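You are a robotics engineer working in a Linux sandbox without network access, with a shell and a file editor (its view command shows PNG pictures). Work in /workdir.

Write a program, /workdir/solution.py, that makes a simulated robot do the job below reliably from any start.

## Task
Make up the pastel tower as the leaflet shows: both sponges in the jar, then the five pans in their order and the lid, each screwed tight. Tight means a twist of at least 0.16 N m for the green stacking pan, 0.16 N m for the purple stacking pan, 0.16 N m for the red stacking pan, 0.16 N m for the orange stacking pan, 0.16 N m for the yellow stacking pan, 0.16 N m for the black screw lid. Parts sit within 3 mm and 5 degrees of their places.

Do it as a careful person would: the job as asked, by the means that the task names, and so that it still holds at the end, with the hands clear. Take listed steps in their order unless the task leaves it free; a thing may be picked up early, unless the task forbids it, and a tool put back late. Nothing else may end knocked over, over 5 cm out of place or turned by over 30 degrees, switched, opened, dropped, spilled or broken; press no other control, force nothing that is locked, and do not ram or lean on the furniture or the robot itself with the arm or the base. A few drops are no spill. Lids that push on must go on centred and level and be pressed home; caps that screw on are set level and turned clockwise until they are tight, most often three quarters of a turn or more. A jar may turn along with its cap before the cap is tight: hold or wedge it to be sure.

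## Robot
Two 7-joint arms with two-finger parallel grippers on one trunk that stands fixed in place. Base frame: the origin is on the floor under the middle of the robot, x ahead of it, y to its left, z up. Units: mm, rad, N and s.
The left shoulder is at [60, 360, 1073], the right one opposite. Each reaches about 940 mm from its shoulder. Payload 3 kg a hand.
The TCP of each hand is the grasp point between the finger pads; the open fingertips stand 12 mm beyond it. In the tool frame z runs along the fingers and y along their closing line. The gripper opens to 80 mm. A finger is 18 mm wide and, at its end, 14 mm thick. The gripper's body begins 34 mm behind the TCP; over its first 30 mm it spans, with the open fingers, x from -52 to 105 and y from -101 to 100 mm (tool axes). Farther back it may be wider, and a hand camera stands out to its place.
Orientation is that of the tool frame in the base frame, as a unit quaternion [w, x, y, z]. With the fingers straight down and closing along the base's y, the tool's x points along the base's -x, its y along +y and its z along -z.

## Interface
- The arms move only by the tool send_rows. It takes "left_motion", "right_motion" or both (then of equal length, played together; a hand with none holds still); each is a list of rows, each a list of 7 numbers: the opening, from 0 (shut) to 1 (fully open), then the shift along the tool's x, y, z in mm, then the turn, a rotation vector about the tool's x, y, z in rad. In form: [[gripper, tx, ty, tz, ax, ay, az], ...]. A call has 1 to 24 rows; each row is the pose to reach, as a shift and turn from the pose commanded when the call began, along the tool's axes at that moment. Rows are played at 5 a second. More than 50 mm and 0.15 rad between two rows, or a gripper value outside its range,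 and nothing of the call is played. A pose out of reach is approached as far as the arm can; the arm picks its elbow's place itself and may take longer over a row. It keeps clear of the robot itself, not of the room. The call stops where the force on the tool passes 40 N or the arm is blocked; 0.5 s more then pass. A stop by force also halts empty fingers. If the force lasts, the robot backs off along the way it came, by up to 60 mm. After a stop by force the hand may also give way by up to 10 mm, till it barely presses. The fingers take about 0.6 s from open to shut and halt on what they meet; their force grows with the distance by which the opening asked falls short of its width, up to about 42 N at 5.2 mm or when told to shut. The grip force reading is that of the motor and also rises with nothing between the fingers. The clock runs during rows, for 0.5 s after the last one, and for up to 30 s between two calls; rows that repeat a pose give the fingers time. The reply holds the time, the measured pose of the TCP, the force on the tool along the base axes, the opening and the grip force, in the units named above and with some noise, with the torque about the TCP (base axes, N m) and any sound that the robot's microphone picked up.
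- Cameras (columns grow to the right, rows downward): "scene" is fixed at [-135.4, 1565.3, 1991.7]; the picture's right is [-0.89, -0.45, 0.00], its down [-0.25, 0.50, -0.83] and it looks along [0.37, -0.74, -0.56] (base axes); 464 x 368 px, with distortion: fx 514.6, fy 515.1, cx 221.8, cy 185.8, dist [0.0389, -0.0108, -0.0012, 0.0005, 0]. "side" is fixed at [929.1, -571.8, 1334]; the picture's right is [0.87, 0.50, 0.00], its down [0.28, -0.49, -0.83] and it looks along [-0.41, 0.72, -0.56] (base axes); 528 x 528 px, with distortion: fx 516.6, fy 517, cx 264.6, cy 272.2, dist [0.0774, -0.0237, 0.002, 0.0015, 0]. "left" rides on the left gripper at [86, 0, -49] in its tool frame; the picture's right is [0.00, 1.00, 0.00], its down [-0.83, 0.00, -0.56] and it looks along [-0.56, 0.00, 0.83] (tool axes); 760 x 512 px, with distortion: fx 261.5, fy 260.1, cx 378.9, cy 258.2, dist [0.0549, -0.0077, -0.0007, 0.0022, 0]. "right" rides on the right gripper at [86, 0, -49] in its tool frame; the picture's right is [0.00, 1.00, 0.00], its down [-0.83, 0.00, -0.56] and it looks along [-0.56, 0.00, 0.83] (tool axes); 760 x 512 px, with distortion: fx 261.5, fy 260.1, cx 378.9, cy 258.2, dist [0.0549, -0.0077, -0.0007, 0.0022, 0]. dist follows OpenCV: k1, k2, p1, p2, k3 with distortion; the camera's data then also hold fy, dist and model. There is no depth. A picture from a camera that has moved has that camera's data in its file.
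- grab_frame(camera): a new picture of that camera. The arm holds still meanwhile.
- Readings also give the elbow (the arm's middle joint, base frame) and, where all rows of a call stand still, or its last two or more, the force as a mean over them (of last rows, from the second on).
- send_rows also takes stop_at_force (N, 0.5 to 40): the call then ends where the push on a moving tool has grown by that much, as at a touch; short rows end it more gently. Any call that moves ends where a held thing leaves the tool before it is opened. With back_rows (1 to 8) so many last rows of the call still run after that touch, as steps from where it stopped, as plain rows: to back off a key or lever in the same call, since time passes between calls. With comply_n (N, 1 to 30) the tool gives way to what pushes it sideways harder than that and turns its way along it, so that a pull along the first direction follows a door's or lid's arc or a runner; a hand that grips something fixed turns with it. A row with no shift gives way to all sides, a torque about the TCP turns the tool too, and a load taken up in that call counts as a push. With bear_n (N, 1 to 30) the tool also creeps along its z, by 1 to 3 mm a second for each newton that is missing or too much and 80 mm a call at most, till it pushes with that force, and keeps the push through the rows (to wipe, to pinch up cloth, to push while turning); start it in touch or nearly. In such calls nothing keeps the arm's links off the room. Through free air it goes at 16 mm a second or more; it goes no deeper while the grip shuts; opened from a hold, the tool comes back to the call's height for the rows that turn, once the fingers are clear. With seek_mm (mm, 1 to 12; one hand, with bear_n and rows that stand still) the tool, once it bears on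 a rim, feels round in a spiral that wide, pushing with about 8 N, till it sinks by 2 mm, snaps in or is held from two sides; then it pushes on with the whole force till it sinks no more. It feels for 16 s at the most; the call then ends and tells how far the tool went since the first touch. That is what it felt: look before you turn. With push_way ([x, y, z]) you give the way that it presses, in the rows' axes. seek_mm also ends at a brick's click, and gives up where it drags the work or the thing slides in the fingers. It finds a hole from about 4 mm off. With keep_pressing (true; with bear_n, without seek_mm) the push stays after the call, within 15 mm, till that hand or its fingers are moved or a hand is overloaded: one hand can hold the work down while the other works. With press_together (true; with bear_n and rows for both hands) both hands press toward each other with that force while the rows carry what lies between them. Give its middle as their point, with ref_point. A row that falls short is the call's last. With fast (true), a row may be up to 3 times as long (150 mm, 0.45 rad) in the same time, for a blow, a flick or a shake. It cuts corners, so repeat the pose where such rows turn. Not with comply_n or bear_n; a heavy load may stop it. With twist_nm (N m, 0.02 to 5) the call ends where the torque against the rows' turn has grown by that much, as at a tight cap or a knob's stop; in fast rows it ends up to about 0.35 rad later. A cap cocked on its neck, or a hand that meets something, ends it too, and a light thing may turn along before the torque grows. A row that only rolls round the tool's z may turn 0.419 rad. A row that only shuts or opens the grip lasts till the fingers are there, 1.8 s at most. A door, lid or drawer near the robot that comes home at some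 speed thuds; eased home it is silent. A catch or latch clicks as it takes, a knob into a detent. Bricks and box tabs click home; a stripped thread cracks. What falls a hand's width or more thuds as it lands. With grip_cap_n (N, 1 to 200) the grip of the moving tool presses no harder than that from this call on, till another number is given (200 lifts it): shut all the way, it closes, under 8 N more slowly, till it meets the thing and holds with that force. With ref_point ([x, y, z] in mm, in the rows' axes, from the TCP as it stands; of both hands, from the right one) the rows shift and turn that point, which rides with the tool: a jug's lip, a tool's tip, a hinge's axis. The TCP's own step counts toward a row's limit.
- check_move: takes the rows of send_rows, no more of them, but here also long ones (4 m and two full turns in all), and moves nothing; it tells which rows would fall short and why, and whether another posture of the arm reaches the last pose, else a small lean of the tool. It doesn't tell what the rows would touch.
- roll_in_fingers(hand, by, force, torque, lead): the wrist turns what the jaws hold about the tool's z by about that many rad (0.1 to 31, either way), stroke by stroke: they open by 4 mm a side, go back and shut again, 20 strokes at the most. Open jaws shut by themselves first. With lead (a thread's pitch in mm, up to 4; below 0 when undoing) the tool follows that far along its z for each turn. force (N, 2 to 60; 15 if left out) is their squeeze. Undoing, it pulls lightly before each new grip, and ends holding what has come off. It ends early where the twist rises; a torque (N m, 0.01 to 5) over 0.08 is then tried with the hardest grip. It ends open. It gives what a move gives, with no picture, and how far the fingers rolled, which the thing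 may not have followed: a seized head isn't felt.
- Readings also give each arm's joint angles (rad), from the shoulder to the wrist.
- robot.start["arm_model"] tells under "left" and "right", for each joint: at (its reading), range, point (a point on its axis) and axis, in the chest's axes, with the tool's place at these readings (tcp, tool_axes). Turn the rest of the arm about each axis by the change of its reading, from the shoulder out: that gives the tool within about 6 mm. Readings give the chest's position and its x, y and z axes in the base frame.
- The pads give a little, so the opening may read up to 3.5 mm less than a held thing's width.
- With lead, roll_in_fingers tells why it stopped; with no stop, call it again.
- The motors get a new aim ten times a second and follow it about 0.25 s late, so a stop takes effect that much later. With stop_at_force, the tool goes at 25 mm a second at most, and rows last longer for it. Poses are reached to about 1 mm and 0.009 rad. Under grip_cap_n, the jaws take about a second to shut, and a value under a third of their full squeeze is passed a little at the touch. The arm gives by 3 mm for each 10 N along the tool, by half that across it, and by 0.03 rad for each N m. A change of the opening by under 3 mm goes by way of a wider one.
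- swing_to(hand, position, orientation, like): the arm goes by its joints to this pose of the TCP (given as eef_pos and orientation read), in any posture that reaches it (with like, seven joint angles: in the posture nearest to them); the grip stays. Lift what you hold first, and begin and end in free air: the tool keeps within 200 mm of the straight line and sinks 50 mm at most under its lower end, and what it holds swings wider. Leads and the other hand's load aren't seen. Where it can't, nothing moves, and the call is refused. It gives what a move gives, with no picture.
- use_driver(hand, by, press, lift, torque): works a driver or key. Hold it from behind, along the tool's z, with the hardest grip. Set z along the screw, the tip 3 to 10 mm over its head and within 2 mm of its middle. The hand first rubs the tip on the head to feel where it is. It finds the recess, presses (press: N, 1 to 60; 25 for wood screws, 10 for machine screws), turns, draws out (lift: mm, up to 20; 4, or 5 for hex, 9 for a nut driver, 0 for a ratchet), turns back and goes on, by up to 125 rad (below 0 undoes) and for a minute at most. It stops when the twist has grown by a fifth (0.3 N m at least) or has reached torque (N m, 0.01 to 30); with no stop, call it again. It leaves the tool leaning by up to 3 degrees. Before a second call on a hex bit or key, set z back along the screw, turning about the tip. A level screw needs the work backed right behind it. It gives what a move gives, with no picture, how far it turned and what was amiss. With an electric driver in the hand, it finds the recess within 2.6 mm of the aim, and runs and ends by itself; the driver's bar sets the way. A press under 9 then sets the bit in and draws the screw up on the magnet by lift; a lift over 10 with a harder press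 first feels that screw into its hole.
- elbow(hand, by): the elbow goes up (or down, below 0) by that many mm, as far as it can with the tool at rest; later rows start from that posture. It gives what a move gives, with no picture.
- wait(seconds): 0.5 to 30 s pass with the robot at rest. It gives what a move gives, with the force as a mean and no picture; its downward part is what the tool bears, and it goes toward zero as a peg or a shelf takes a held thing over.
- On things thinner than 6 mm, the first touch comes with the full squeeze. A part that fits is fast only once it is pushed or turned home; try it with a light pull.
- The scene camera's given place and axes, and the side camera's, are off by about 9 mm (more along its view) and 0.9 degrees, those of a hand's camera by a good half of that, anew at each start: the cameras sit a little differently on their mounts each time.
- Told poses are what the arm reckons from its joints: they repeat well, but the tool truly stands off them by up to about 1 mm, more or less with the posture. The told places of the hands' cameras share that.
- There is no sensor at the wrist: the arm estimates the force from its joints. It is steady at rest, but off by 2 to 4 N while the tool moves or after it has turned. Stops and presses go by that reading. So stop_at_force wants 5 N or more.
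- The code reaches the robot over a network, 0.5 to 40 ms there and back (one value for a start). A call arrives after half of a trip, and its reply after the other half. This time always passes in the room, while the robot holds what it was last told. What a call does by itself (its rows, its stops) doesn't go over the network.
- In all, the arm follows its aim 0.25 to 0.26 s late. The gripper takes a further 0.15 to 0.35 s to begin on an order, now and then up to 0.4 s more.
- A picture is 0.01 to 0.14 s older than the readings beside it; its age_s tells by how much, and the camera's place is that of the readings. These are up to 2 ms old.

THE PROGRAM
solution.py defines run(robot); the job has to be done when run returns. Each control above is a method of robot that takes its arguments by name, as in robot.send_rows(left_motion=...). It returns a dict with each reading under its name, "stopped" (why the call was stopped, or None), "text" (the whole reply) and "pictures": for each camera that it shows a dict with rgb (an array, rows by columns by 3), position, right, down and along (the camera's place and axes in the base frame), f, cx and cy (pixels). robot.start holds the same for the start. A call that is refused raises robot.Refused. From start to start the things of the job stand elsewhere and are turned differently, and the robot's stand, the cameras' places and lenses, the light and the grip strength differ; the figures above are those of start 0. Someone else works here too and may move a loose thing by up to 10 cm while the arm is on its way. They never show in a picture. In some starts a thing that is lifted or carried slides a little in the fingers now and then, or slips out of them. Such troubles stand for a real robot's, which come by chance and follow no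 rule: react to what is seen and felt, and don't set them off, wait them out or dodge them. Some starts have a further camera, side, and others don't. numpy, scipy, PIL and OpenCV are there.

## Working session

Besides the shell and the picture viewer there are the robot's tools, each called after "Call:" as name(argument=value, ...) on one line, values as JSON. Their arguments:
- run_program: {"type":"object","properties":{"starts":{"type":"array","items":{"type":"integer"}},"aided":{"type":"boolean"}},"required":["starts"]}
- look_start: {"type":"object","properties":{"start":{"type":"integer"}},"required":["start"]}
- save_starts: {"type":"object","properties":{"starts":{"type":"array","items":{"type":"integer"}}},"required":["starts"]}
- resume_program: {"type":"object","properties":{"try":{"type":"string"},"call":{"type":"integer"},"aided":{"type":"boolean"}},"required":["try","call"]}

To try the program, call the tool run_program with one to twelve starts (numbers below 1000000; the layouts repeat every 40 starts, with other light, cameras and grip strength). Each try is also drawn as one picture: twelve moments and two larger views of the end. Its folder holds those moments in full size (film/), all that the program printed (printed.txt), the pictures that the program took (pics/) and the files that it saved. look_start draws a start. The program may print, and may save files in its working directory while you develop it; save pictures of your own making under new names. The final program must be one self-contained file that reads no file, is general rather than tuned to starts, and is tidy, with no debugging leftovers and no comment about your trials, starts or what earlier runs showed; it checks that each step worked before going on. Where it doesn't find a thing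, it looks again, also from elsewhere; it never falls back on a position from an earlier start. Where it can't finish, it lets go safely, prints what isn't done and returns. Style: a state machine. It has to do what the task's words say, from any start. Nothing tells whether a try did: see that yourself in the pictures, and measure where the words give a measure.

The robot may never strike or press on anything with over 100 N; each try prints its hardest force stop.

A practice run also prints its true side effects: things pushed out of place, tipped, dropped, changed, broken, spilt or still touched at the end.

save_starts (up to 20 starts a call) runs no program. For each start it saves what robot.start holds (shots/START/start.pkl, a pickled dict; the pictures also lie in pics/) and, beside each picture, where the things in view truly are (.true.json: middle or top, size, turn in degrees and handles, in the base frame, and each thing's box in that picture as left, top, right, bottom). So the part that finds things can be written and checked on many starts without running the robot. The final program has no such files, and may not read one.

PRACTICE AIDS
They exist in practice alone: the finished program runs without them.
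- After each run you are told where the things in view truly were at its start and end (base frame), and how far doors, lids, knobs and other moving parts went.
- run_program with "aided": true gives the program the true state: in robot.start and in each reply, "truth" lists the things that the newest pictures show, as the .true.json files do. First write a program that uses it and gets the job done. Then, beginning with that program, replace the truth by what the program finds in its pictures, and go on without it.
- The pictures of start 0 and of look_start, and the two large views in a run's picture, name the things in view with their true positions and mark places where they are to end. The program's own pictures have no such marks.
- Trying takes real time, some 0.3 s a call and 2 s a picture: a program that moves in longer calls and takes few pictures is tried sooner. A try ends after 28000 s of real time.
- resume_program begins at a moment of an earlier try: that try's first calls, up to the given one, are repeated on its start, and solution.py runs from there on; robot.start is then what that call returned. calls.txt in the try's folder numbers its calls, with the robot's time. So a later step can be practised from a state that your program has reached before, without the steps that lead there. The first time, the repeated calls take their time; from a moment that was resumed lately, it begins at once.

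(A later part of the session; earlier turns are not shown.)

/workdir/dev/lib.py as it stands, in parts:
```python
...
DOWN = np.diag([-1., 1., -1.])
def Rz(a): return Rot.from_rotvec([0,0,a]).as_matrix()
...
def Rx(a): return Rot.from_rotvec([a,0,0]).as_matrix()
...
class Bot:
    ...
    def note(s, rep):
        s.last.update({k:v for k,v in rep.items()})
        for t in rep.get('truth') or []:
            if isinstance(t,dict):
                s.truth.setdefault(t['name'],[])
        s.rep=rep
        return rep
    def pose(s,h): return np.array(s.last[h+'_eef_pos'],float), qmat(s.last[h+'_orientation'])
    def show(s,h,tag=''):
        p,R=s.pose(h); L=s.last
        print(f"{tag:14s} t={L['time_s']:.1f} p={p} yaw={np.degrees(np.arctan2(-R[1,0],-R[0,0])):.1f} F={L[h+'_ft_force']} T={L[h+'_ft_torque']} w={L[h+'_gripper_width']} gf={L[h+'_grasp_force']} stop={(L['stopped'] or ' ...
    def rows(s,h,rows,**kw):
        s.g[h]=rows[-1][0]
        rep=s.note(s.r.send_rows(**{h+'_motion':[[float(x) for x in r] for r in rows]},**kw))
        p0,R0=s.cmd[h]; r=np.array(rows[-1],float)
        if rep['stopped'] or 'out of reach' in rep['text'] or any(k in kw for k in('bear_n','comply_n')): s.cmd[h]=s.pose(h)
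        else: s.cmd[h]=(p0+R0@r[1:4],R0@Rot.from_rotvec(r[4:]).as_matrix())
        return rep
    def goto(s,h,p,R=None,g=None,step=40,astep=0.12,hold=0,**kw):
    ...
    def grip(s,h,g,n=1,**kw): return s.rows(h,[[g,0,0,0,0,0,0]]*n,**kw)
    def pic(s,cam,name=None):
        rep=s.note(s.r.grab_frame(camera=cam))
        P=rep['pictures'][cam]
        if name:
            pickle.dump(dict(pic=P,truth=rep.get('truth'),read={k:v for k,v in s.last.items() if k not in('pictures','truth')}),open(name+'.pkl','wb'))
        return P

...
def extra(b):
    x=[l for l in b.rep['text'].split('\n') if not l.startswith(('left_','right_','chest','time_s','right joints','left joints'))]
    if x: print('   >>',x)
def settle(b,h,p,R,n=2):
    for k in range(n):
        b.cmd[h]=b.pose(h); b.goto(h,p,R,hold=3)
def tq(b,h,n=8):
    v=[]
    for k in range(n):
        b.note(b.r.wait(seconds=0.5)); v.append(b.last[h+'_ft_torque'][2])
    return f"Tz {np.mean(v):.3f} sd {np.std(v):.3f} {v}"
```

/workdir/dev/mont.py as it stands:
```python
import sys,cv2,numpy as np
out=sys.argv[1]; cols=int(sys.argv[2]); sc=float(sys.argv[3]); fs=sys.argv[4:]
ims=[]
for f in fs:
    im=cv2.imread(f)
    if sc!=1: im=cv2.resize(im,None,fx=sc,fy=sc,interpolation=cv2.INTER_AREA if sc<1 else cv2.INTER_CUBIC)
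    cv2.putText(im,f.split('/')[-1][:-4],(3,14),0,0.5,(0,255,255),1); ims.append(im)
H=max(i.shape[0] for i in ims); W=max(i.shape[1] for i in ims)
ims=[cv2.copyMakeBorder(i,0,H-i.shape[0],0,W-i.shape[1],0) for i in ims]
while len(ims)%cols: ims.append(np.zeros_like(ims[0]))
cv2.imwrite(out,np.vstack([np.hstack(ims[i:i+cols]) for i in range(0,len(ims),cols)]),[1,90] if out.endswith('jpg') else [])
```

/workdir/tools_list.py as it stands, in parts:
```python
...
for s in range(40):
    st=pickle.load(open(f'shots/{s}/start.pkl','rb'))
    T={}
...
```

Call:
resume_program(try="runs/006_start25", call=62, aided=true)

```text
start 25: the program ran to its end; ended at 119 s after 55 calls; force stops 0; side effects: tower green is still touched; picture: runs/008_start25/film.png
truly, at the start (base frame, mm): sponge jar middle [536.0, -95.0, 757.0], turned 135.0 degrees; round tinting sponge middle [490.0, -15.0, 747.0], turned 1.0 degrees; round tinting sponge middle [630.0, -175.0, 747.0], turned -86.0 degrees; green stacking pan middle [600.0, -285.0, 750.0], turned 88.0 degrees; purple stacking pan middle [632.0, -19.0, 750.0], turned 150.0 degrees; red stacking pan middle [722.0, -143.0, 750.0], turned 171.0 degrees; orange stacking pan middle [725.0, 179.0, 750.0], turned -82.0 degrees; yellow stacking pan middle [478.0, 92.0, 750.0], turned 100.0 degrees; black screw lid middle [647.0, 83.0, 746.0], turned -121.0 degrees; small petal middle [492.0, 300.0, 772.0], turned 0.0 degrees; crepe leaf middle [614.0, 315.0, 770.0], turned 0.0 degrees; small petal middle [492.0, 350.0, 772.0], turned 0.0 degrees; small petal middle [492.0, 400.0, 772.0], turned 0.0 degrees; crepe leaf middle [614.0, 385.0, 770.0], turned 0.0 degrees; petal drying bar middle [588.0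, 350.0, 750.0], turned -90.0 degrees; petal drying bar middle [478.0, 400.0, 750.0], turned -90.0 degrees
truly, at the end (base frame, mm): sponge jar middle [554.0, -88.0, 757.0], turned 117.0 degrees; green stacking pan middle [554.0, -88.0, 778.0], turned -133.0 degrees; purple stacking pan middle [632.0, -19.0, 750.0], turned 150.0 degrees; red stacking pan middle [722.0, -143.0, 750.0], turned 171.0 degrees; orange stacking pan middle [725.0, 179.0, 750.0], turned -82.0 degrees; yellow stacking pan middle [478.0, 92.0, 750.0], turned 100.0 degrees; black screw lid middle [647.0, 83.0, 746.0], turned -121.0 degrees; small petal middle [492.0, 350.0, 772.0], turned 0.0 degrees; small petal middle [492.0, 400.0, 772.0], turned 0.0 degrees; small petal middle [492.0, 300.0, 772.0], turned 0.0 degrees; small petal middle [492.0, 450.0, 772.0], turned 0.0 degrees; petal drying bar middle [478.0, 400.0, 750.0], turned -90.0 degrees; small petal middle [492.0, 500.0, 772.0], turned 0.0 degrees; crepe leaf middle [614.0, 385.0, 770.0], turned 0.0 degrees; crepe leaf middle [614.0, 315.0, 770.0], turned 0.0 degrees; petal drying bar middle [588.0, 350.0, 750.0], turned -90.0 degrees
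[-3.5, -0.8, 30.7] T=[-0.69, -0.32, 0.35] w=54.4 gf=35.9 stop=
       sponge j [542.0, -94.0, 757.0] y116.0 t0 [740.0, 773.0] | green st [542.0, -94.0, 778.0] y-135.0 t0 [768.0, 788.0]
Tz 0.170 sd 0.012 [0.18, 0.19, 0.17, 0.16, 0.16, 0.15, 0.17, 0.18]
tw0.1          t=109.9 p=[543.5 -93.9 782.5] yaw=1.3 F=[-4.0, 0.1, 0.2] T=[-0.41, -0.51, 0.17] w=54.4 gf=36.1 stop=stopped in row 2 (right hand): the torque grew by the amount asked; the commanded pose is 
   >> ['stopped in row 2 (right hand): the torque grew by the amount asked; the commanded pose is now the measured one']
       sponge j [543.0, -94.0, 757.0] y117.0 t0 [740.0, 774.0] | green st [543.0, -94.0, 778.0] y-134.0 t0 [768.0, 788.0]
tw0.15         t=111.9 p=[545.  -93.2 782.3] yaw=2.5 F=[-3.0, -1.9, 1.1] T=[-0.52, -0.34, 0.18] w=54.4 gf=36.2 stop=stopped in row 2 (right hand): the torque grew by the amount asked; the commanded pose is 
   >> ['stopped in row 2 (right hand): the torque grew by the amount asked; the commanded pose is now the measured one']
       sponge j [545.0, -92.0, 757.0] y118.0 t0 [740.0, 774.0] | green st [545.0, -92.0, 778.0] y-133.0 t0 [768.0, 788.0]
tw0.2          t=114.0 p=[548.1 -91.4 782.3] yaw=3.4 F=[-4.4, -0.5, 2.4] T=[-0.28, -0.46, 0.22] w=54.4 gf=36.3 stop=stopped in row 3 (right hand): the torque grew by the amount asked; the commanded pose is 
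   >> ['stopped in row 3 (right hand): the torque grew by the amount asked; the commanded pose is now the measured one']
       sponge j [548.0, -91.0, 757.0] y119.0 t0 [740.0, 774.0] | green st [548.0, -91.0, 778.0] y-132.0 t0 [768.0, 788.0]
tw0.25         t=116.7 p=[551.  -89.8 782.3] yaw=2.2 F=[-4.9, -2.0, 3.3] T=[-0.41, -0.46, 0.17] w=54.4 gf=35.6 stop=stopped in row 4 (right hand): the torque grew by the amount asked; the commanded pose is 
   >> ['stopped in row 4 (right hand): the torque grew by the amount asked; the commanded pose is now the measured one']
       sponge j [551.0, -89.0, 757.0] y118.0 t0 [740.0, 774.0] | green st [551.0, -89.0, 778.0] y-133.0 t0 [768.0, 788.0]
tw0.3          t=119.0 p=[554.1 -88.2 782.4] yaw=2.1 F=[-6.1, -0.3, 3.6] T=[-0.5, -0.61, 0.17] w=54.4 gf=35.8 stop=stopped in row 3 (right hand): the torque grew by the amount asked; the commanded pose is 
   >> ['stopped in row 3 (right hand): the torque grew by the amount asked; the commanded pose is now the measured one']
       sponge j [554.0, -88.0, 757.0] y117.0 t0 [740.0, 773.0] | green st [554.0, -88.0, 778.0] y-133.0 t0 [768.0, 788.0]
```

```bash
cd /workdir; head -24 runs/008_start25/printed.txt | cut -c1-220
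```

```text
open           t=64.9 p=[538.2 -97.3 783.6] yaw=-108.8 F=[-5.7, 0.4, -0.9] T=[-0.82, -0.66, 0.21] w=68.1 gf=0.0 stop=
up             t=69.7 p=[536.7 -97.6 791. ] yaw=17.5 F=[-2.7, 0.5, -1.2] T=[-0.41, -0.29, 0.13] w=68.1 gf=0.2 stop=
back           t=75.1 p=[538.2 -96.9 784.4] yaw=114.5 F=[-3.8, -0.4, -0.7] T=[-0.07, -0.35, 0.03] w=68.1 gf=0.0 stop=
Tz 0.086 sd 0.016 [0.09, 0.06, 0.1, 0.1, 0.09, 0.1, 0.06, 0.09]
shut           t=85.0 p=[537.9 -97.7 784.1] yaw=114.5 F=[-3.5, -0.7, -0.6] T=[0.09, -0.46, 0.0] w=54.4 gf=36.1 stop=
       sponge j [537.0, -97.0, 757.0] y125.0 t0 [740.0, 773.0] | green st [537.0, -97.0, 779.0] y-21.0 t0 [769.0, 788.0]
bear           t=87.2 p=[539.6 -96.6 783. ] yaw=114.4 F=[-6.7, -3.7, 27.3] T=[-0.05, -0.21, 0.08] w=54.4 gf=36.0 stop=
       sponge j [539.0, -96.0, 757.0] y125.0 t0 [740.0, 773.0] | green st [539.0, -96.0, 778.0] y-21.0 t0 [769.0, 788.0]
turn           t=88.7 p=[540.  -96.1 782.8] yaw=100.6 F=[-7.3, -4.3, 30.3] T=[-0.38, -0.05, 0.1] w=54.4 gf=35.1 stop=
       sponge j [540.0, -95.0, 757.0] y124.0 t0 [740.0, 773.0] | green st [540.0, -95.0, 778.0] y-35.0 t0 [768.0, 788.0]
turn           t=90.3 p=[540.6 -95.5 782.8] yaw=86.0 F=[-8.3, -2.8, 30.5] T=[-0.04, -0.23, 0.11] w=54.4 gf=36.0 stop=
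       sponge j [540.0, -95.0, 757.0] y124.0 t0 [740.0, 773.0] | green st [540.0, -95.0, 778.0] y-49.0 t0 [768.0, 788.0]
turn           t=91.8 p=[540.9 -95.2 782.7] yaw=71.6 F=[-6.5, -1.9, 27.2] T=[-0.41, -0.22, 0.03] w=54.4 gf=36.3 stop=
       sponge j [541.0, -95.0, 757.0] y124.0 t0 [740.0, 773.0] | green st [541.0, -95.0, 778.0] y-64.0 t0 [768.0, 788.0]
turn           t=93.4 p=[541.1 -95.1 782.5] yaw=57.4 F=[-4.5, -1.3, 28.9] T=[-0.38, -0.18, 0.21] w=54.4 gf=35.9 stop=
       sponge j [541.0, -95.0, 757.0] y124.0 t0 [740.0, 773.0] | green st [541.0, -95.0, 778.0] y-78.0 t0 [768.0, 788.0]
turn           t=95.0 p=[541.5 -94.9 782.5] yaw=43.2 F=[-6.4, -1.5, 30.7] T=[-0.39, -0.49, 0.2] w=54.4 gf=35.8 stop=
       sponge j [541.0, -94.0, 757.0] y123.0 t0 [740.0, 773.0] | green st [541.0, -94.0, 778.0] y-92.0 t0 [768.0, 788.0]
turn           t=96.6 p=[541.6 -94.6 782.3] yaw=28.6 F=[-1.3, 0.5, 29.1] T=[-0.53, -0.24, -0.04] w=54.4 gf=36.0 stop=
       sponge j [541.0, -94.0, 757.0] y123.0 t0 [740.0, 773.0] | green st [541.0, -94.0, 778.0] y-107.0 t0 [768.0, 788.0]
turn           t=98.2 p=[541.7 -94.6 782.2] yaw=14.8 F=[-2.7, 0.8, 26.3] T=[-0.66, -0.36, 0.19] w=54.4 gf=36.0 stop=
       sponge j [542.0, -94.0, 757.0] y122.0 t0 [740.0, 773.0] | green st [542.0, -94.0, 778.0] y-121.0 t0 [768.0, 787.0]
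turn           t=99.7 p=[542.4 -94.3 782.1] yaw=0.6 F=[-3.5, -0.8, 30.7] T=[-0.69, -0.32, 0.35] w=54.4 gf=35.9 stop=
       sponge j [542.0, -94.0, 757.0] y116.0 t0 [740.0, 773.0] | green st [542.0, -94.0, 778.0] y-135.0 t0 [768.0, 788.0]
```

```bash
cd /workdir; ls runs dev; cat dev/lib.py; tail -5 runs/008_start25/calls.txt
```

```text
dev:
e1.py
e2.py
e3.py
e4.py
lib.py
mont.py

runs:
002_start1
004_start0
005_start25
006_start25
007_start25
008_start25
import numpy as np, cv2, pickle, time
from scipy.spatial.transform import Rotation as Rot
np.set_printoptions(precision=2, suppress=True, linewidth=200)
DOWN = np.diag([-1., 1., -1.])
def Rz(a): return Rot.from_rotvec([0,0,a]).as_matrix()
def Ry(a): return Rot.from_rotvec([0,a,0]).as_matrix()
def Rx(a): return Rot.from_rotvec([a,0,0]).as_matrix()
def qmat(q): return Rot.from_quat([q[1],q[2],q[3],q[0]]).as_matrix()
def matq(R):
    q=Rot.from_matrix(R).as_quat(); return [float(q[3]),float(q[0]),float(q[1]),float(q[2])]
class Bot:
    def __init__(s, robot):
        s.r=robot; s.last=dict(robot.start); s.g={h:1.0 for h in('left','right')}; s.truth={}; s.n=0; s.note(robot.start); s.cmd={h:s.pose(h) for h in('left','right')}
        for h in s.g:
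            if s.last[h+'_grasp_force']>3: s.g[h]=0.0
    def note(s, rep):
        s.last.update({k:v for k,v in rep.items()})
        for t in rep.get('truth') or []:
            if isinstance(t,dict):
                s.truth.setdefault(t['name'],[])
        s.rep=rep
        return rep
    def pose(s,h): return np.array(s.last[h+'_eef_pos'],float), qmat(s.last[h+'_orientation'])
    def show(s,h,tag=''):
        p,R=s.pose(h); L=s.last
        print(f"{tag:14s} t={L['time_s']:.1f} p={p} yaw={np.degrees(np.arctan2(-R[1,0],-R[0,0])):.1f} F={L[h+'_ft_force']} T={L[h+'_ft_torque']} w={L[h+'_gripper_width']} gf={L[h+'_grasp_force']} stop={(L['stopped'] or '')[:90]}")
    def rows(s,h,rows,**kw):
        s.g[h]=rows[-1][0]
        rep=s.note(s.r.send_rows(**{h+'_motion':[[float(x) for x in r] for r in rows]},**kw))
        p0,R0=s.cmd[h]; r=np.array(rows[-1],float)
        if rep['stopped'] or 'out of reach' in rep['text'] or any(k in kw for k in('bear_n','comply_n')): s.cmd[h]=s.pose(h)
        else: s.cmd[h]=(p0+R0@r[1:4],R0@Rot.from_rotvec(r[4:]).as_matrix())
        return rep
    def goto(s,h,p,R=None,g=None,step=40,astep=0.12,hold=0,**kw):
        if g is None: g=s.g[h]
        while True:
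            p0,R0=s.cmd[h]
            if R is None: R=R0
            d=R0.T@(np.array(p,float)-p0); w=Rot.from_matrix(R0.T@R).as_rotvec()
            n=int(max(1,np.ceil(np.linalg.norm(d)/step),np.ceil(np.linalg.norm(w)/astep)))
            m=min(n,24-hold)
            rows=[[g,*(d*k/n),*(w*k/n)] for k in range(1,m+1)]
            rows+= [rows[-1]]*hold
            rep=s.rows(h,rows,**kw)
            if m==n or rep['stopped']: return rep
    def grip(s,h,g,n=1,**kw): return s.rows(h,[[g,0,0,0,0,0,0]]*n,**kw)
    def pic(s,cam,name=None):
        rep=s.note(s.r.grab_frame(camera=cam))
        P=rep['pictures'][cam]
        if name:
            pickle.dump(dict(pic=P,truth=rep.get('truth'),read={k:v for k,v in s.last.items() if k not in('pictures','truth')}),open(name+'.pkl','wb'))
        return P

def tr(b,cam,names,name=None):
    b.pic(cam,name); out={}
    for t in b.rep['truth']:
        if any(n in t['name'] for n in names): out[t['name']]=t
    print('      ',' | '.join(f"{k[:8]} {t['centre']} y{t['yaw']} t{t['tilt']} {t['foot_top_z']}" for k,t in out.items()))
    return out
def extra(b):
    x=[l for l in b.rep['text'].split('\n') if not l.startswith(('left_','right_','chest','time_s','right joints','left joints'))]
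    if x: print('   >>',x)
def settle(b,h,p,R,n=2):
    for k in range(n):
        b.cmd[h]=b.pose(h); b.goto(h,p,R,hold=3)
def tq(b,h,n=8):
    v=[]
    for k in range(n):
        b.note(b.r.wait(seconds=0.5)); v.append(b.last[h+'_ft_torque'][2])
    return f"Tz {np.mean(v):.3f} sd {np.std(v):.3f} {v}"
113 116.7 s send_rows
114 116.8 s grab_frame
115 117.9 s send_rows
116 119.0 s send_rows
117 119.1 s grab_frame
```

```bash
cd /workdir; grep -n " 9[6-9]\.[0-9] s" runs/008_start25/calls.txt
cat > dev/geo.py <<'E'
import numpy as np, cv2, pickle, json, glob
def rays(P,uv):
    uv=np.asarray(uv,float).reshape(-1,1,2)
    K=np.array([[P['f'],0,P['cx']],[0,P.get('fy',P['f']),P['cy']],[0,0,1]])
    n=cv2.undistortPoints(uv,K,np.array(P['dist'],float)).reshape(-1,2)
    return n[:,:1]*np.array(P['right'])+n[:,1:]*np.array(P['down'])+np.array(P['along'])
def onz(P,uv,z):
    d=rays(P,uv); o=np.array(P['position']); return o+d*((z-o[2])/d[:,2:3])
def proj(P,X):
    X=np.asarray(X,float); d=X-np.array(P['position'])
    z=d@np.array(P['along']); zz=np.maximum(z,1e-3); x=d@np.array(P['right'])/zz; y=d@np.array(P['down'])/zz
    k1,k2,p1,p2,k3=P['dist']; r2=x*x+y*y; s=1+r2*(k1+r2*(k2+r2*k3))
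    xd=x*s+2*p1*x*y+p2*(r2+2*x*x); yd=y*s+p1*(r2+2*y*y)+2*p2*x*y
    uv=np.stack([P['f']*xd+P['cx'],P['fy']*yd+P['cy']],-1); uv[(z<1)|(r2>4.5)]=-1e4
    return uv
def top(P,z,x0,x1,y0,y1,res=1):
    xs=np.arange(x1,x0,-res); ys=np.arange(y1,y0,-res); X,Y=np.meshgrid(xs,ys,indexing='ij')
    uv=proj(P,np.stack([X,Y,np.full_like(X,z,dtype=float)],-1)).astype(np.float32)
    return cv2.remap(P['rgb'],uv[...,0],uv[...,1],cv2.INTER_LINEAR)
def truth(s):
    T={}
    for f in glob.glob(f'shots/{s}/pics/*.true.json'):
        for t in json.load(open(f))['things']: T[(t['name'],tuple(t['centre']))]=t
    return list(T.values())
E
python3 - <<'E'
import sys; sys.path.insert(0,'dev')
from geo import *
ims=[]
for s,c in((0,'scene'),(0,'left'),(2,'left'),(9,'side'),(3,'side'),(11,'side')):
    P=pickle.load(open(f'shots/{s}/start.pkl','rb'))['pictures'][c]
    im=top(P,740,-200,1100,-600,700,2)[...,::-1].copy()
    for x in range(-200,1100,100): cv2.line(im,(0,(1100-x)//2),(650,(1100-x)//2),(0,255,255),1); cv2.putText(im,str(x),(0,(1100-x)//2-2),0,.4,(0,255,255))
    for y in range(-600,700,100): cv2.line(im,((700-y)//2,0),((700-y)//2,650),(0,255,255),1); cv2.putText(im,str(y),((700-y)//2,10),0,.4,(0,255,255))
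    ims.append(im)
cv2.imwrite('v/a.jpg',np.vstack([np.hstack(ims[:3]),np.hstack(ims[3:])]))
for s in range(40):
    T=truth(s); pet=[t['centre'] for t in T if t['name']=='small petal']; L=[(t['centre'],t['yaw']) for t in T if t['name']=='leaflet']
    ps=np.array([t['centre'] for t in T if any(w in t['name'] for w in ('stacking','sponge','screw lid'))])
    p=min(pet,key=lambda c:c[1]); print(s,'petal',p[:2],'rel x',ps[:,0].min()-p[0],ps[:,0].max()-p[0],'rel y',ps[:,1].min()-p[1],ps[:,1].max()-p[1], 'mind',round(min(np.linalg.norm(a[:2]-b[:2]) for i,a in enumerate(ps) for b in ps[:i])),L)
E
```

```text
89:89 96.6 s send_rows
90:90 96.6 s grab_frame
91:91 98.2 s send_rows
92:92 98.2 s grab_frame
93:93 99.7 s send_rows
94:94 99.7 s grab_frame
0 petal [542.0, 450.0] rel x -25.0 255.0 rel y -650.0 -178.0 mind 88 []
1 petal [592.0, 400.0] rel x -32.0 181.0 rel y -618.0 -217.0 mind 86 []
2 petal [592.0, 250.0] rel x -23.0 240.0 rel y -642.0 -183.0 mind 99 []
3 petal [542.0, 300.0] rel x -36.0 234.0 rel y -618.0 -200.0 mind 102 []
4 petal [492.0, 350.0] rel x 6.0 245.0 rel y -622.0 -76.0 mind 83 [([912.0, -100.0, 873.0], -89.0)]
5 petal [492.0, 350.0] rel x -8.0 244.0 rel y -620.0 -122.0 mind 108 [([909.0, -56.0, 873.0], -81.0)]
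6 petal [542.0, 400.0] rel x -38.0 237.0 rel y -523.0 -200.0 mind 85 []
7 petal [442.0, 400.0] rel x -41.0 227.0 rel y -577.0 -151.0 mind 96 [([860.0, 92.0, 873.0], -102.0)]
8 petal [442.0, 450.0] rel x -4.0 236.0 rel y -621.0 -151.0 mind 78 []
9 petal [542.0, 250.0] rel x -14.0 300.0 rel y -618.0 -67.0 mind 99 []
10 petal [442.0, 300.0] rel x -42.0 269.0 rel y -635.0 -106.0 mind 107 []
11 petal [592.0, 400.0] rel x -29.0 213.0 rel y -615.0 -106.0 mind 88 []
12 petal [592.0, 400.0] rel x -24.0 245.0 rel y -586.0 -190.0 mind 76 []
13 petal [492.0, 450.0] rel x -20.0 244.0 rel y -635.0 -172.0 mind 111 []
14 petal [542.0, 450.0] rel x 6.0 282.0 rel y -648.0 -122.0 mind 92 [([979.0, 101.0, 873.0], -95.0)]
15 petal [492.0, 450.0] rel x -22.0 304.0 rel y -599.0 -141.0 mind 81 []
16 petal [492.0, 350.0] rel x -24.0 259.0 rel y -654.0 -153.0 mind 106 [([921.0, 46.0, 873.0], -90.0)]
17 petal [492.0, 400.0] rel x -13.0 242.0 rel y -632.0 -113.0 mind 81 []
18 petal [492.0, 300.0] rel x -68.0 220.0 rel y -593.0 -156.0 mind 103 []
19 petal [542.0, 350.0] rel x 72.0 263.0 rel y -623.0 -111.0 mind 69 []
20 petal [642.0, 300.0] rel x -16.0 207.0 rel y -622.0 -137.0 mind 97 []
21 petal [542.0, 300.0] rel x 2.0 241.0 rel y -622.0 -91.0 mind 90 []
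22 petal [592.0, 350.0] rel x -27.0 246.0 rel y -613.0 -182.0 mind 96 []
23 petal [542.0, 400.0] rel x 6.0 284.0 rel y -616.0 -212.0 mind 70 []
24 petal [442.0, 400.0] rel x -34.0 290.0 rel y -621.0 -236.0 mind 84 [([802.0, 54.0, 873.0], -97.0)]
25 petal [492.0, 300.0] rel x -14.0 233.0 rel y -585.0 -121.0 mind 92 []
26 petal [542.0, 300.0] rel x -52.0 273.0 rel y -541.0 -171.0 mind 75 []
27 petal [642.0, 400.0] rel x -30.0 218.0 rel y -620.0 -124.0 mind 78 []
28 petal [442.0, 400.0] rel x -26.0 229.0 rel y -640.0 -141.0 mind 87 []
29 petal [492.0, 250.0] rel x 0.0 260.0 rel y -605.0 -135.0 mind 90 []
30 petal [492.0, 450.0] rel x -51.0 198.0 rel y -628.0 -199.0 mind 88 [([893.0, 111.0, 873.0], -102.0)]
31 petal [492.0, 400.0] rel x 14.0 266.0 rel y -619.0 -134.0 mind 106 []
32 petal [492.0, 400.0] rel x -25.0 234.0 rel y -603.0 -160.0 mind 89 []
33 petal [542.0, 400.0] rel x 32.0 244.0 rel y -576.0 -172.0 mind 80 []
34 petal [492.0, 350.0] rel x -17.0 217.0 rel y -631.0 -124.0 mind 79 []
35 petal [492.0, 350.0] rel x -39.0 237.0 rel y -571.0 -147.0 mind 83 [([923.0, -30.0, 873.0], -82.0)]
36 petal [542.0, 350.0] rel x -25.0 244.0 rel y -600.0 -138.0 mind 85 []
37 petal [542.0, 400.0] rel x -60.0 257.0 rel y -618.0 -120.0 mind 106 []
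38 petal [492.0, 300.0] rel x -54.0 254.0 rel y -628.0 -154.0 mind 89 []
39 petal [542.0, 350.0] rel x -48.0 242.0 rel y -579.0 -187.0 mind 95 []
```

View /workdir/v/a.jpg

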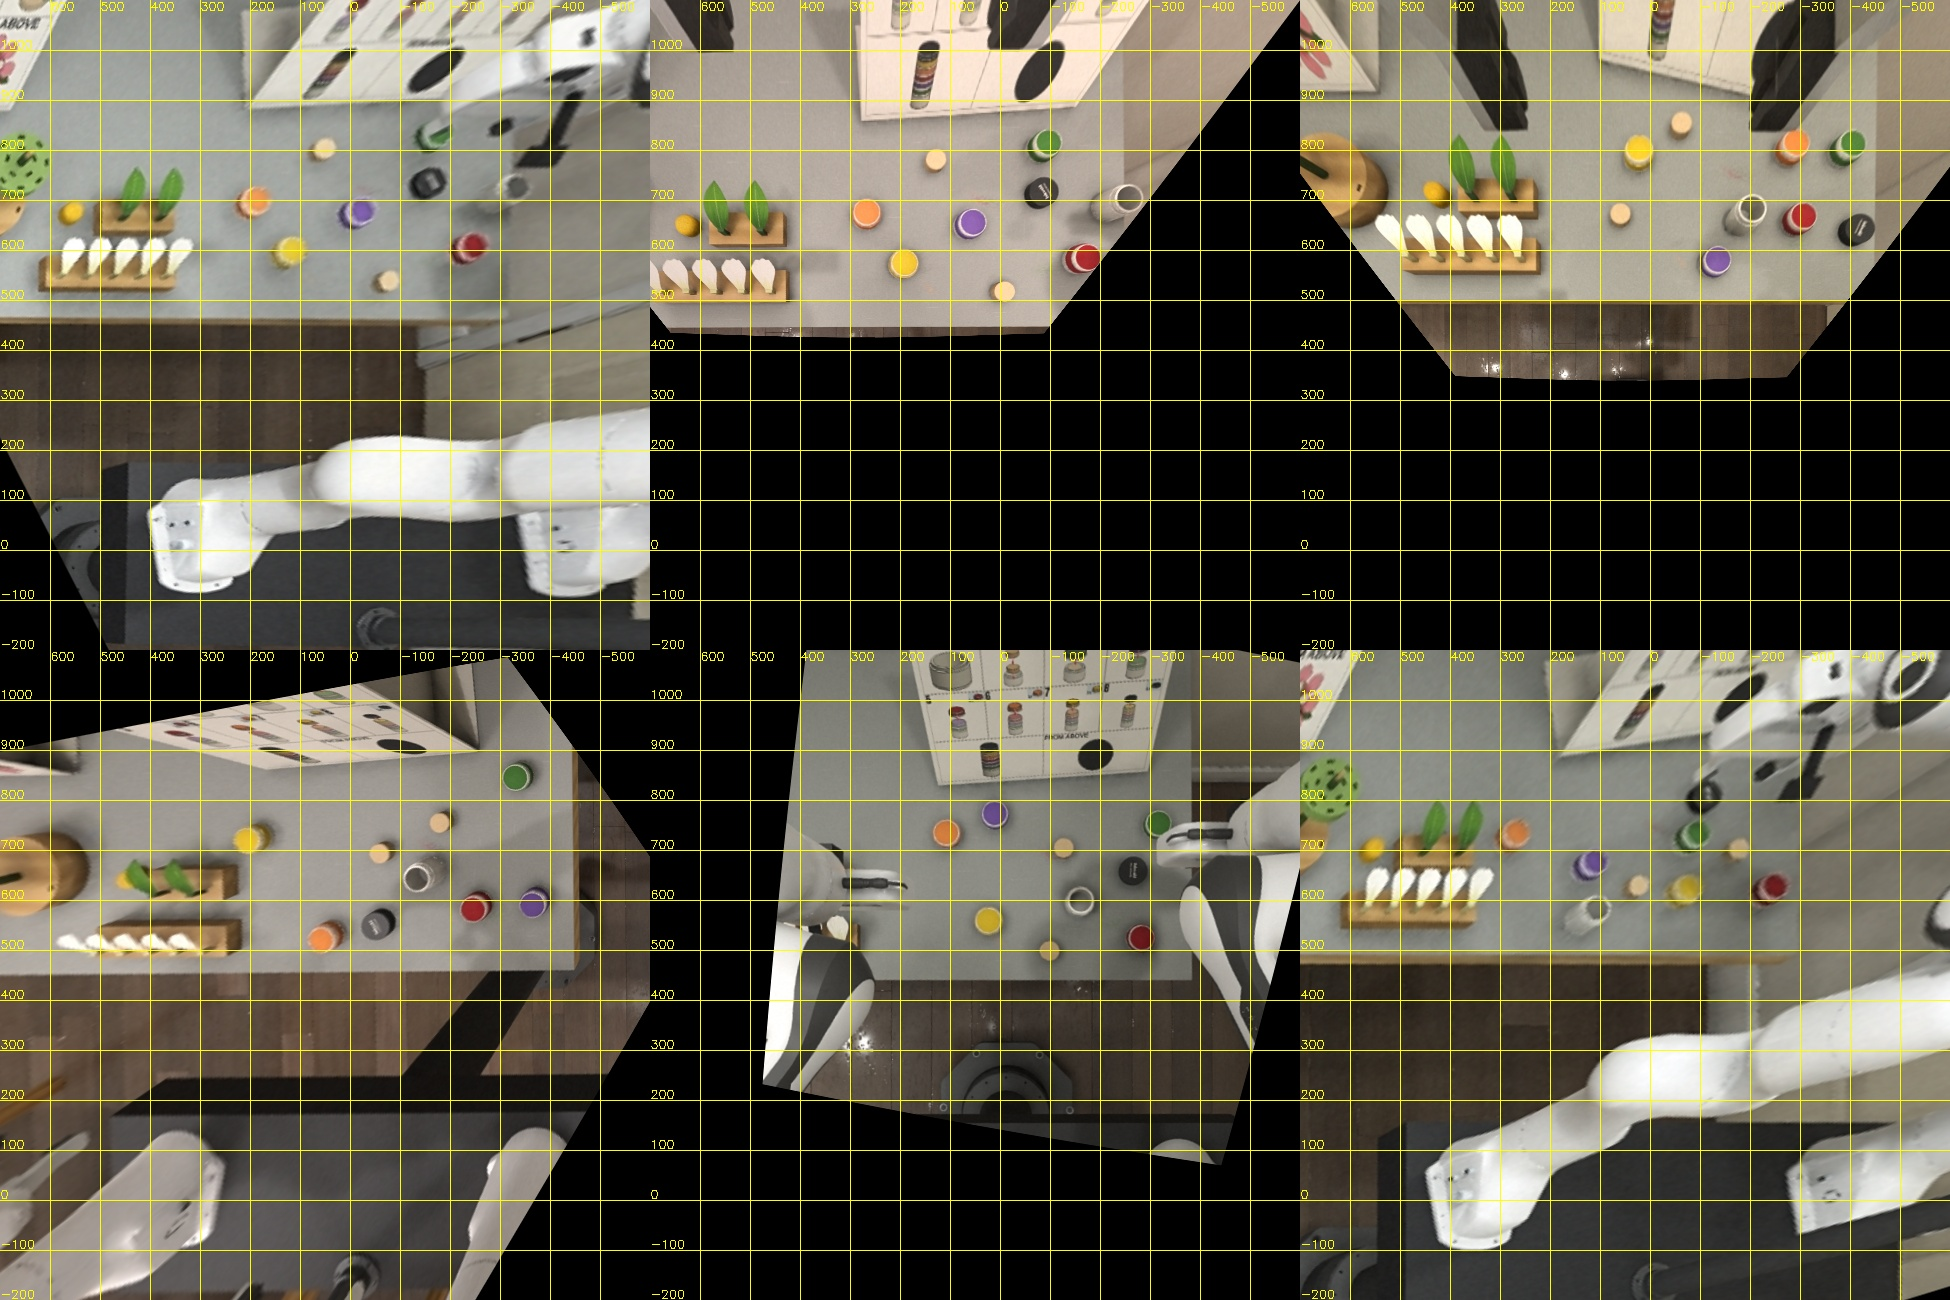

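```bash
cd /workdir; cat > dev/e5.py <<'E'
def rel(b):
    b.pic('right'); T={t['name']:t for t in b.rep['truth']}
    if 'sponge jar' not in T: 
        b.pic('left'); T.update({t['name']:t for t in b.rep['truth']})
    j=T['sponge jar']; g=T['green stacking pan']
    return f"rel {(g['yaw']-j['yaw'])%360} jar {j['centre']} {j['yaw']} t{j['tilt']} pan {g['centre']} t{g['tilt']}"
def run(robot):
    b=Bot(robot); h='right'
    b.goto(h,[541,-95,830],hold=1)
    R=Rz(np.pi/2)@DOWN
    b.goto(h,[500,-60,960],R,hold=1); settle(b,h,[500,-60,960],R); b.show(h); print(rel(b))
    j=[t for t in b.rep['truth'] if 'jar' in t['name']][0]
    c=np.array([j['centre'][0],j['centre'][1],j['foot_top_z'][0]+13])
    RL=Rx(-np.pi/2)@Rz(-np.pi/2)@DOWN
    b.goto('left',c+[0,250,60],Rz(-np.pi/2)@DOWN,g=1)
    b.goto('left',c+[0,120,0],RL,hold=2); b.show('left'); print(b.rep['text'])
    b.pic('left'); b.pic('side')
    b.goto('left',c+[0,3,0],RL,step=10,hold=3,stop_at_force=8); b.show('left'); extra(b)
    b.grip('left',0); b.show('left'); b.show(h); print(rel(b)); b.pic('left'); b.pic('side')
    print(tq(b,h,3),tq(b,'left',3))
    for k in range(24):
        b.rows(h,[[0,0,0,0,0,0,0.01*i] for i in range(1,4)]); extra(b)
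        b.note(b.r.wait(seconds=1)); L=b.last
        print(k,'yaw',round(np.degrees(np.arctan2(-b.pose(h)[1][1,0],-b.pose(h)[1][0,0])),1),L['right_ft_torque'],L['left_ft_torque'],L['right_ft_force'],rel(b)); extra(b)
E
cat dev/lib.py dev/e5.py > solution.py
```

```text
(no output)
```

Call:
resume_program(try="runs/008_start25", call=92, aided=true)

```text
start 25: the program ran to its end; ended at 190 s after 92 calls; force stops 0; side effects: tower jar is still touched; tower green is still touched; picture: runs/009_start25/film.png
truly, at the start (base frame, mm): sponge jar middle [536.0, -95.0, 757.0], turned 135.0 degrees; round tinting sponge middle [490.0, -15.0, 747.0], turned 1.0 degrees; round tinting sponge middle [630.0, -175.0, 747.0], turned -86.0 degrees; green stacking pan middle [600.0, -285.0, 750.0], turned 88.0 degrees; purple stacking pan middle [632.0, -19.0, 750.0], turned 150.0 degrees; red stacking pan middle [722.0, -143.0, 750.0], turned 171.0 degrees; orange stacking pan middle [725.0, 179.0, 750.0], turned -82.0 degrees; yellow stacking pan middle [478.0, 92.0, 750.0], turned 100.0 degrees; black screw lid middle [647.0, 83.0, 746.0], turned -121.0 degrees; small petal middle [492.0, 300.0, 772.0], turned 0.0 degrees; crepe leaf middle [614.0, 315.0, 770.0], turned 0.0 degrees; small petal middle [492.0, 350.0, 772.0], turned 0.0 degrees; small petal middle [492.0, 400.0, 772.0], turned 0.0 degrees; crepe leaf middle [614.0, 385.0, 770.0], turned 0.0 degrees; petal drying bar middle [588.0, 350.0, 750.0], turned -90.0 degrees; petal drying bar middle [478.0, 400.0, 750.0], turned -90.0 degrees
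truly, at the end (base frame, mm): sponge jar middle [500.0, -60.0, 933.0], turned -164.0 degrees; green stacking pan middle [500.0, -60.0, 954.0], turned -63.0 degrees; purple stacking pan middle [632.0, -19.0, 750.0], turned 150.0 degrees; red stacking pan middle [722.0, -143.0, 750.0], turned 171.0 degrees; orange stacking pan middle [725.0, 179.0, 750.0], turned -82.0 degrees; yellow stacking pan middle [478.0, 92.0, 750.0], turned 100.0 degrees; black screw lid middle [647.0, 83.0, 746.0], turned -121.0 degrees; small petal middle [492.0, 300.0, 772.0], turned 0.0 degrees; crepe leaf middle [614.0, 315.0, 770.0], turned 0.0 degrees; leaflet middle [906.0, -2.0, 873.0], turned -95.0 degrees; small petal middle [492.0, 350.0, 772.0], turned 0.0 degrees
0] -163.0 t1 pan [500.0, -59.0, 955.0] t1
   >> ['taken']
9 yaw 73.2 [-0.35, -0.36, 0.88] [0.05, 0.0, -0.95] [-2.2, 0.8, -2.4] rel 101.0 jar [500.0, -59.0, 934.0] -163.0 t1 pan [500.0, -59.0, 955.0] t1
   >> ['taken']
10 yaw 71.6 [-0.32, -0.42, 0.99] [-0.09, -0.03, -0.99] [-3.4, -2.7, -1.2] rel 101.0 jar [500.0, -59.0, 934.0] -164.0 t1 pan [500.0, -58.0, 955.0] t1
   >> ['taken']
11 yaw 69.8 [-0.16, -0.29, 0.95] [-0.26, -0.06, -1.08] [-2.9, -1.5, -3.1] rel 102.0 jar [500.0, -59.0, 934.0] -164.0 t1 pan [500.0, -59.0, 955.0] t1
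   >> ['taken']
12 yaw 68.0 [-0.21, -0.51, 0.88] [-0.21, -0.04, -0.96] [-3.9, -0.8, -1.1] rel 101.0 jar [500.0, -59.0, 933.0] -164.0 t1 pan [500.0, -59.0, 955.0] t1
   >> ['taken']
13 yaw 66.2 [-0.26, -0.48, 0.94] [-0.09, -0.01, -1.01] [-3.3, -0.6, -1.9] rel 101.0 jar [500.0, -60.0, 934.0] -164.0 t1 pan [500.0, -59.0, 955.0] t1
   >> ['taken']
14 yaw 64.4 [-0.17, -0.54, 0.89] [0.0, -0.02, -1.13] [-4.0, -1.8, -0.6] rel 102.0 jar [500.0, -59.0, 934.0] -164.0 t1 pan [500.0, -59.0, 955.0] t1
   >> ['taken']
15 yaw 62.7 [-0.21, -0.59, 0.97] [0.01, 0.01, -1.08] [-4.6, -0.9, -0.4] rel 102.0 jar [500.0, -59.0, 934.0] -164.0 t1 pan [500.0, -59.0, 955.0] t1
   >> ['taken']
16 yaw 60.9 [-0.14, -0.39, 0.95] [-0.01, -0.05, -1.02] [-4.9, -1.0, 0.4] rel 101.0 jar [500.0, -59.0, 934.0] -164.0 t1 pan [500.0, -59.0, 955.0] t1
   >> ['taken']
17 yaw 59.4 [-0.36, -0.44, 0.7] [0.02, -0.02, -0.85] [-2.9, 1.4, -0.8] rel 102.0 jar [500.0, -60.0, 934.0] -164.0 t1 pan [500.0, -59.0, 955.0] t1
   >> ['taken']
18 yaw 57.7 [-0.53, -0.28, 0.93] [-0.04, -0.02, -0.89] [-2.5, 2.0, 0.6] rel 102.0 jar [500.0, -59.0, 934.0] -164.0 t1 pan [500.0, -59.0, 955.0] t1
   >> ['taken']
19 yaw 56.1 [-0.58, -0.41, 0.9] [0.05, 0.05, -0.96] [-0.8, 3.2, -0.3] rel 101.0 jar [500.0, -60.0, 934.0] -164.0 t1 pan [500.0, -60.0, 955.0] t1
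   >> ['taken']
20 yaw 54.1 [-0.52, -0.57, 0.84] [-0.04, 0.1, -0.81] [-1.0, 2.5, -1.7] rel 102.0 jar [500.0, -60.0, 934.0] -164.0 t1 pan [500.0, -59.0, 955.0] t1
   >> ['taken']
21 yaw 52.5 [-0.58, -0.32, 0.94] [-0.05, 0.07, -0.9] [0.3, 3.7, -2.3] rel 102.0 jar [500.0, -60.0, 933.0] -164.0 t1 pan [500.0, -60.0, 955.0] t1
   >> ['taken']
22 yaw 50.8 [-0.52, -0.55, 1.05] [-0.16, 0.1, -1.02] [0.2, 1.8, -3.9] rel 101.0 jar [500.0, -60.0, 934.0] -164.0 t1 pan [500.0, -60.0, 955.0] t1
   >> ['taken']
23 yaw 49.7 [-0.23, -0.35, 1.32] [-0.22, 0.09, -1.28] [0.2, 0.4, -0.5] rel 101.0 jar [500.0, -60.0, 933.0] -164.0 t1 pan [500.0, -60.0, 954.0] t1
   >> ['taken']
```

```bash
cd /workdir; cat runs/009_start25/printed.txt | cut -c1-220 | head -42
```

```text
               t=104.9 p=[500.4 -59.7 960.1] yaw=90.4 F=[-0.9, 0.3, -1.5] T=[-0.11, -0.13, 0.11] w=54.4 gf=35.7 stop=
rel 117.0 jar [500.0, -60.0, 934.0] -162.0 t1 pan [500.0, -59.0, 955.0] t1
               t=111.9 p=[500.6  60.3 929.4] yaw=90.2 F=[-0.6, 0.2, -2.0] T=[-0.22, -0.36, 0.31] w=79.9 gf=0.1 stop=
time_s: 111.9
left_eef_pos: [500.6, 60.3, 929.4]
left_orientation: [0.502, 0.498, 0.501, -0.499]
left_ft_force: [-0.6, 0.2, -2.0]
left_mean force: [-0.69, 0.29, -1.78]
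left_ft_torque: [-0.22, -0.36, 0.31]
left_gripper_width: 79.9
left_grasp_force: 0.1
left_joint angles: [0.396, 0.391, -0.175, 2.368, 1.819, 1.545, -2.749]
left_elbow: [246.0, 298.1, 1334.0]
right_eef_pos: [500.3, -59.7, 959.9]
right_orientation: [-0.002, 0.71, -0.705, -0.001]
right_ft_force: [-1.6, 1.2, -1.2]
right_mean force: [-2.12, 1.36, -0.94]
right_ft_torque: [-0.3, -0.31, 0.09]
right_gripper_width: 54.4
right_grasp_force: 35.9
right_joint angles: [0.377, 0.103, 0.223, 2.253, -0.03, 0.785, -0.958]
right_elbow: [158.1, -302.0, 1379.1]
left joints allow a turn about the tool's z of: [0.873, -4.712]
chest position: [0.0, 0.2, 1073.1]
chest axes: [[1.0, 0.0, 0.0], [0.0, 1.0, 0.0], [0.0, 0.0, 1.0]]
               t=117.8 p=[499.9 -57.1 929.6] yaw=45.1 F=[1.7, 2.1, 0.4] T=[0.06, 0.01, -0.23] w=79.9 gf=0.2 stop=
               t=119.6 p=[499.6 -57.2 929.8] yaw=44.9 F=[1.1, 1.3, 0.6] T=[0.05, 0.02, -0.29] w=52.9 gf=36.4 stop=
               t=119.6 p=[500.2 -59.7 959.8] yaw=90.4 F=[-2.3, 1.2, -0.5] T=[-0.33, -0.33, -0.02] w=54.4 gf=36.2 stop=
rel 117.0 jar [500.0, -60.0, 934.0] -162.0 t1 pan [500.0, -59.0, 955.0] t1
Tz 0.017 sd 0.012 [0.0, 0.03, 0.02] Tz -0.283 sd 0.009 [-0.27, -0.29, -0.29]
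0 yaw 88.6 [-0.26, -0.32, 0.37] [0.12, -0.03, -0.41] [-2.3, 0.2, 0.1] rel 115.0 jar [500.0, -60.0, 934.0] -162.0 t1 pan [500.0, -59.0, 955.0] t1
   >> ['taken']
1 yaw 86.9 [-0.24, -0.31, 0.24] [0.13, -0.01, -0.42] [-2.5, 0.5, 0.6] rel 113.0 jar [500.0, -59.0, 934.0] -162.0 t1 pan [500.0, -59.0, 955.0] t1
   >> ['taken']
2 yaw 85.4 [-0.25, -0.23, 0.25] [0.11, -0.01, -0.5] [-1.8, 0.5, 0.2] rel 112.0 jar [500.0, -59.0, 934.0] -162.0 t1 pan [500.0, -59.0, 955.0] t1
   >> ['taken']
3 yaw 83.5 [-0.43, -0.29, 0.3] [0.1, 0.0, -0.49] [-2.7, 1.6, -0.7] rel 111.0 jar [500.0, -59.0, 934.0] -163.0 t1 pan [500.0, -59.0, 955.0] t1
   >> ['taken']
4 yaw 81.9 [-0.2, -0.24, 0.27] [0.1, -0.01, -0.5] [-2.6, 1.4, -0.5] rel 109.0 jar [500.0, -59.0, 934.0] -163.0 t1 pan [500.0, -59.0, 955.0] t1
   >> ['taken']
5 yaw 79.9 [-0.32, -0.31, 0.36] [0.06, -0.04, -0.5] [-2.5, 0.9, -1.4] rel 108.0 jar [500.0, -59.0, 934.0] -163.0 t1 pan [500.0, -59.0, 955.0] t1
   >> ['taken']
```

```bash
cd /workdir; grep -v "'taken'" runs/009_start25/printed.txt | cut -c1-170 | sed -n 29,45p; P=runs/009_start25/pics; ls $P | grep png | grep -v right | tr '\n' ' '; python3 dev/mont.py v/a.jpg 2 1 $(ls $P/*side.png | tail -1) $(ls $P/*left.png | tail -1) $(ls $P/*right.png | tail -1) runs/009_start25/film/11*.png
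```

```text
rel 117.0 jar [500.0, -60.0, 934.0] -162.0 t1 pan [500.0, -59.0, 955.0] t1
Tz 0.017 sd 0.012 [0.0, 0.03, 0.02] Tz -0.283 sd 0.009 [-0.27, -0.29, -0.29]
0 yaw 88.6 [-0.26, -0.32, 0.37] [0.12, -0.03, -0.41] [-2.3, 0.2, 0.1] rel 115.0 jar [500.0, -60.0, 934.0] -162.0 t1 pan [500.0, -59.0, 955.0] t1
1 yaw 86.9 [-0.24, -0.31, 0.24] [0.13, -0.01, -0.42] [-2.5, 0.5, 0.6] rel 113.0 jar [500.0, -59.0, 934.0] -162.0 t1 pan [500.0, -59.0, 955.0] t1
2 yaw 85.4 [-0.25, -0.23, 0.25] [0.11, -0.01, -0.5] [-1.8, 0.5, 0.2] rel 112.0 jar [500.0, -59.0, 934.0] -162.0 t1 pan [500.0, -59.0, 955.0] t1
3 yaw 83.5 [-0.43, -0.29, 0.3] [0.1, 0.0, -0.49] [-2.7, 1.6, -0.7] rel 111.0 jar [500.0, -59.0, 934.0] -163.0 t1 pan [500.0, -59.0, 955.0] t1
4 yaw 81.9 [-0.2, -0.24, 0.27] [0.1, -0.01, -0.5] [-2.6, 1.4, -0.5] rel 109.0 jar [500.0, -59.0, 934.0] -163.0 t1 pan [500.0, -59.0, 955.0] t1
5 yaw 79.9 [-0.32, -0.31, 0.36] [0.06, -0.04, -0.5] [-2.5, 0.9, -1.4] rel 108.0 jar [500.0, -59.0, 934.0] -163.0 t1 pan [500.0, -59.0, 955.0] t1
6 yaw 78.1 [-0.25, -0.38, 0.41] [0.04, -0.01, -0.5] [-4.0, 0.0, -0.8] rel 106.0 jar [500.0, -59.0, 934.0] -163.0 t1 pan [500.0, -59.0, 955.0] t1
7 yaw 76.4 [-0.41, -0.34, 0.4] [0.04, 0.0, -0.52] [-3.9, 1.5, -1.0] rel 104.0 jar [500.0, -59.0, 934.0] -163.0 t1 pan [500.0, -59.0, 955.0] t1
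8 yaw 74.8 [-0.21, -0.35, 0.32] [0.06, 0.04, -0.44] [-2.2, 0.5, -1.9] rel 102.0 jar [500.0, -60.0, 934.0] -163.0 t1 pan [500.0, -59.0, 955.0] t1
9 yaw 73.2 [-0.35, -0.36, 0.88] [0.05, 0.0, -0.95] [-2.2, 0.8, -2.4] rel 101.0 jar [500.0, -59.0, 934.0] -163.0 t1 pan [500.0, -59.0, 955.0] t1
10 yaw 71.6 [-0.32, -0.42, 0.99] [-0.09, -0.03, -0.99] [-3.4, -2.7, -1.2] rel 101.0 jar [500.0, -59.0, 934.0] -164.0 t1 pan [500.0, -58.0, 955.0] t1
11 yaw 69.8 [-0.16, -0.29, 0.95] [-0.26, -0.06, -1.08] [-2.9, -1.5, -3.1] rel 102.0 jar [500.0, -59.0, 934.0] -164.0 t1 pan [500.0, -59.0, 955.0] t1
12 yaw 68.0 [-0.21, -0.51, 0.88] [-0.21, -0.04, -0.96] [-3.9, -0.8, -1.1] rel 101.0 jar [500.0, -59.0, 933.0] -164.0 t1 pan [500.0, -59.0, 955.0] t1
13 yaw 66.2 [-0.26, -0.48, 0.94] [-0.09, -0.01, -1.01] [-3.3, -0.6, -1.9] rel 101.0 jar [500.0, -60.0, 934.0] -164.0 t1 pan [500.0, -59.0, 955.0] t1
14 yaw 64.4 [-0.17, -0.54, 0.89] [0.0, -0.02, -1.13] [-4.0, -1.8, -0.6] rel 102.0 jar [500.0, -59.0, 934.0] -164.0 t1 pan [500.0, -59.0, 955.0] t1
123_left.png 124_side.png 129_left.png 130_side.png 
```

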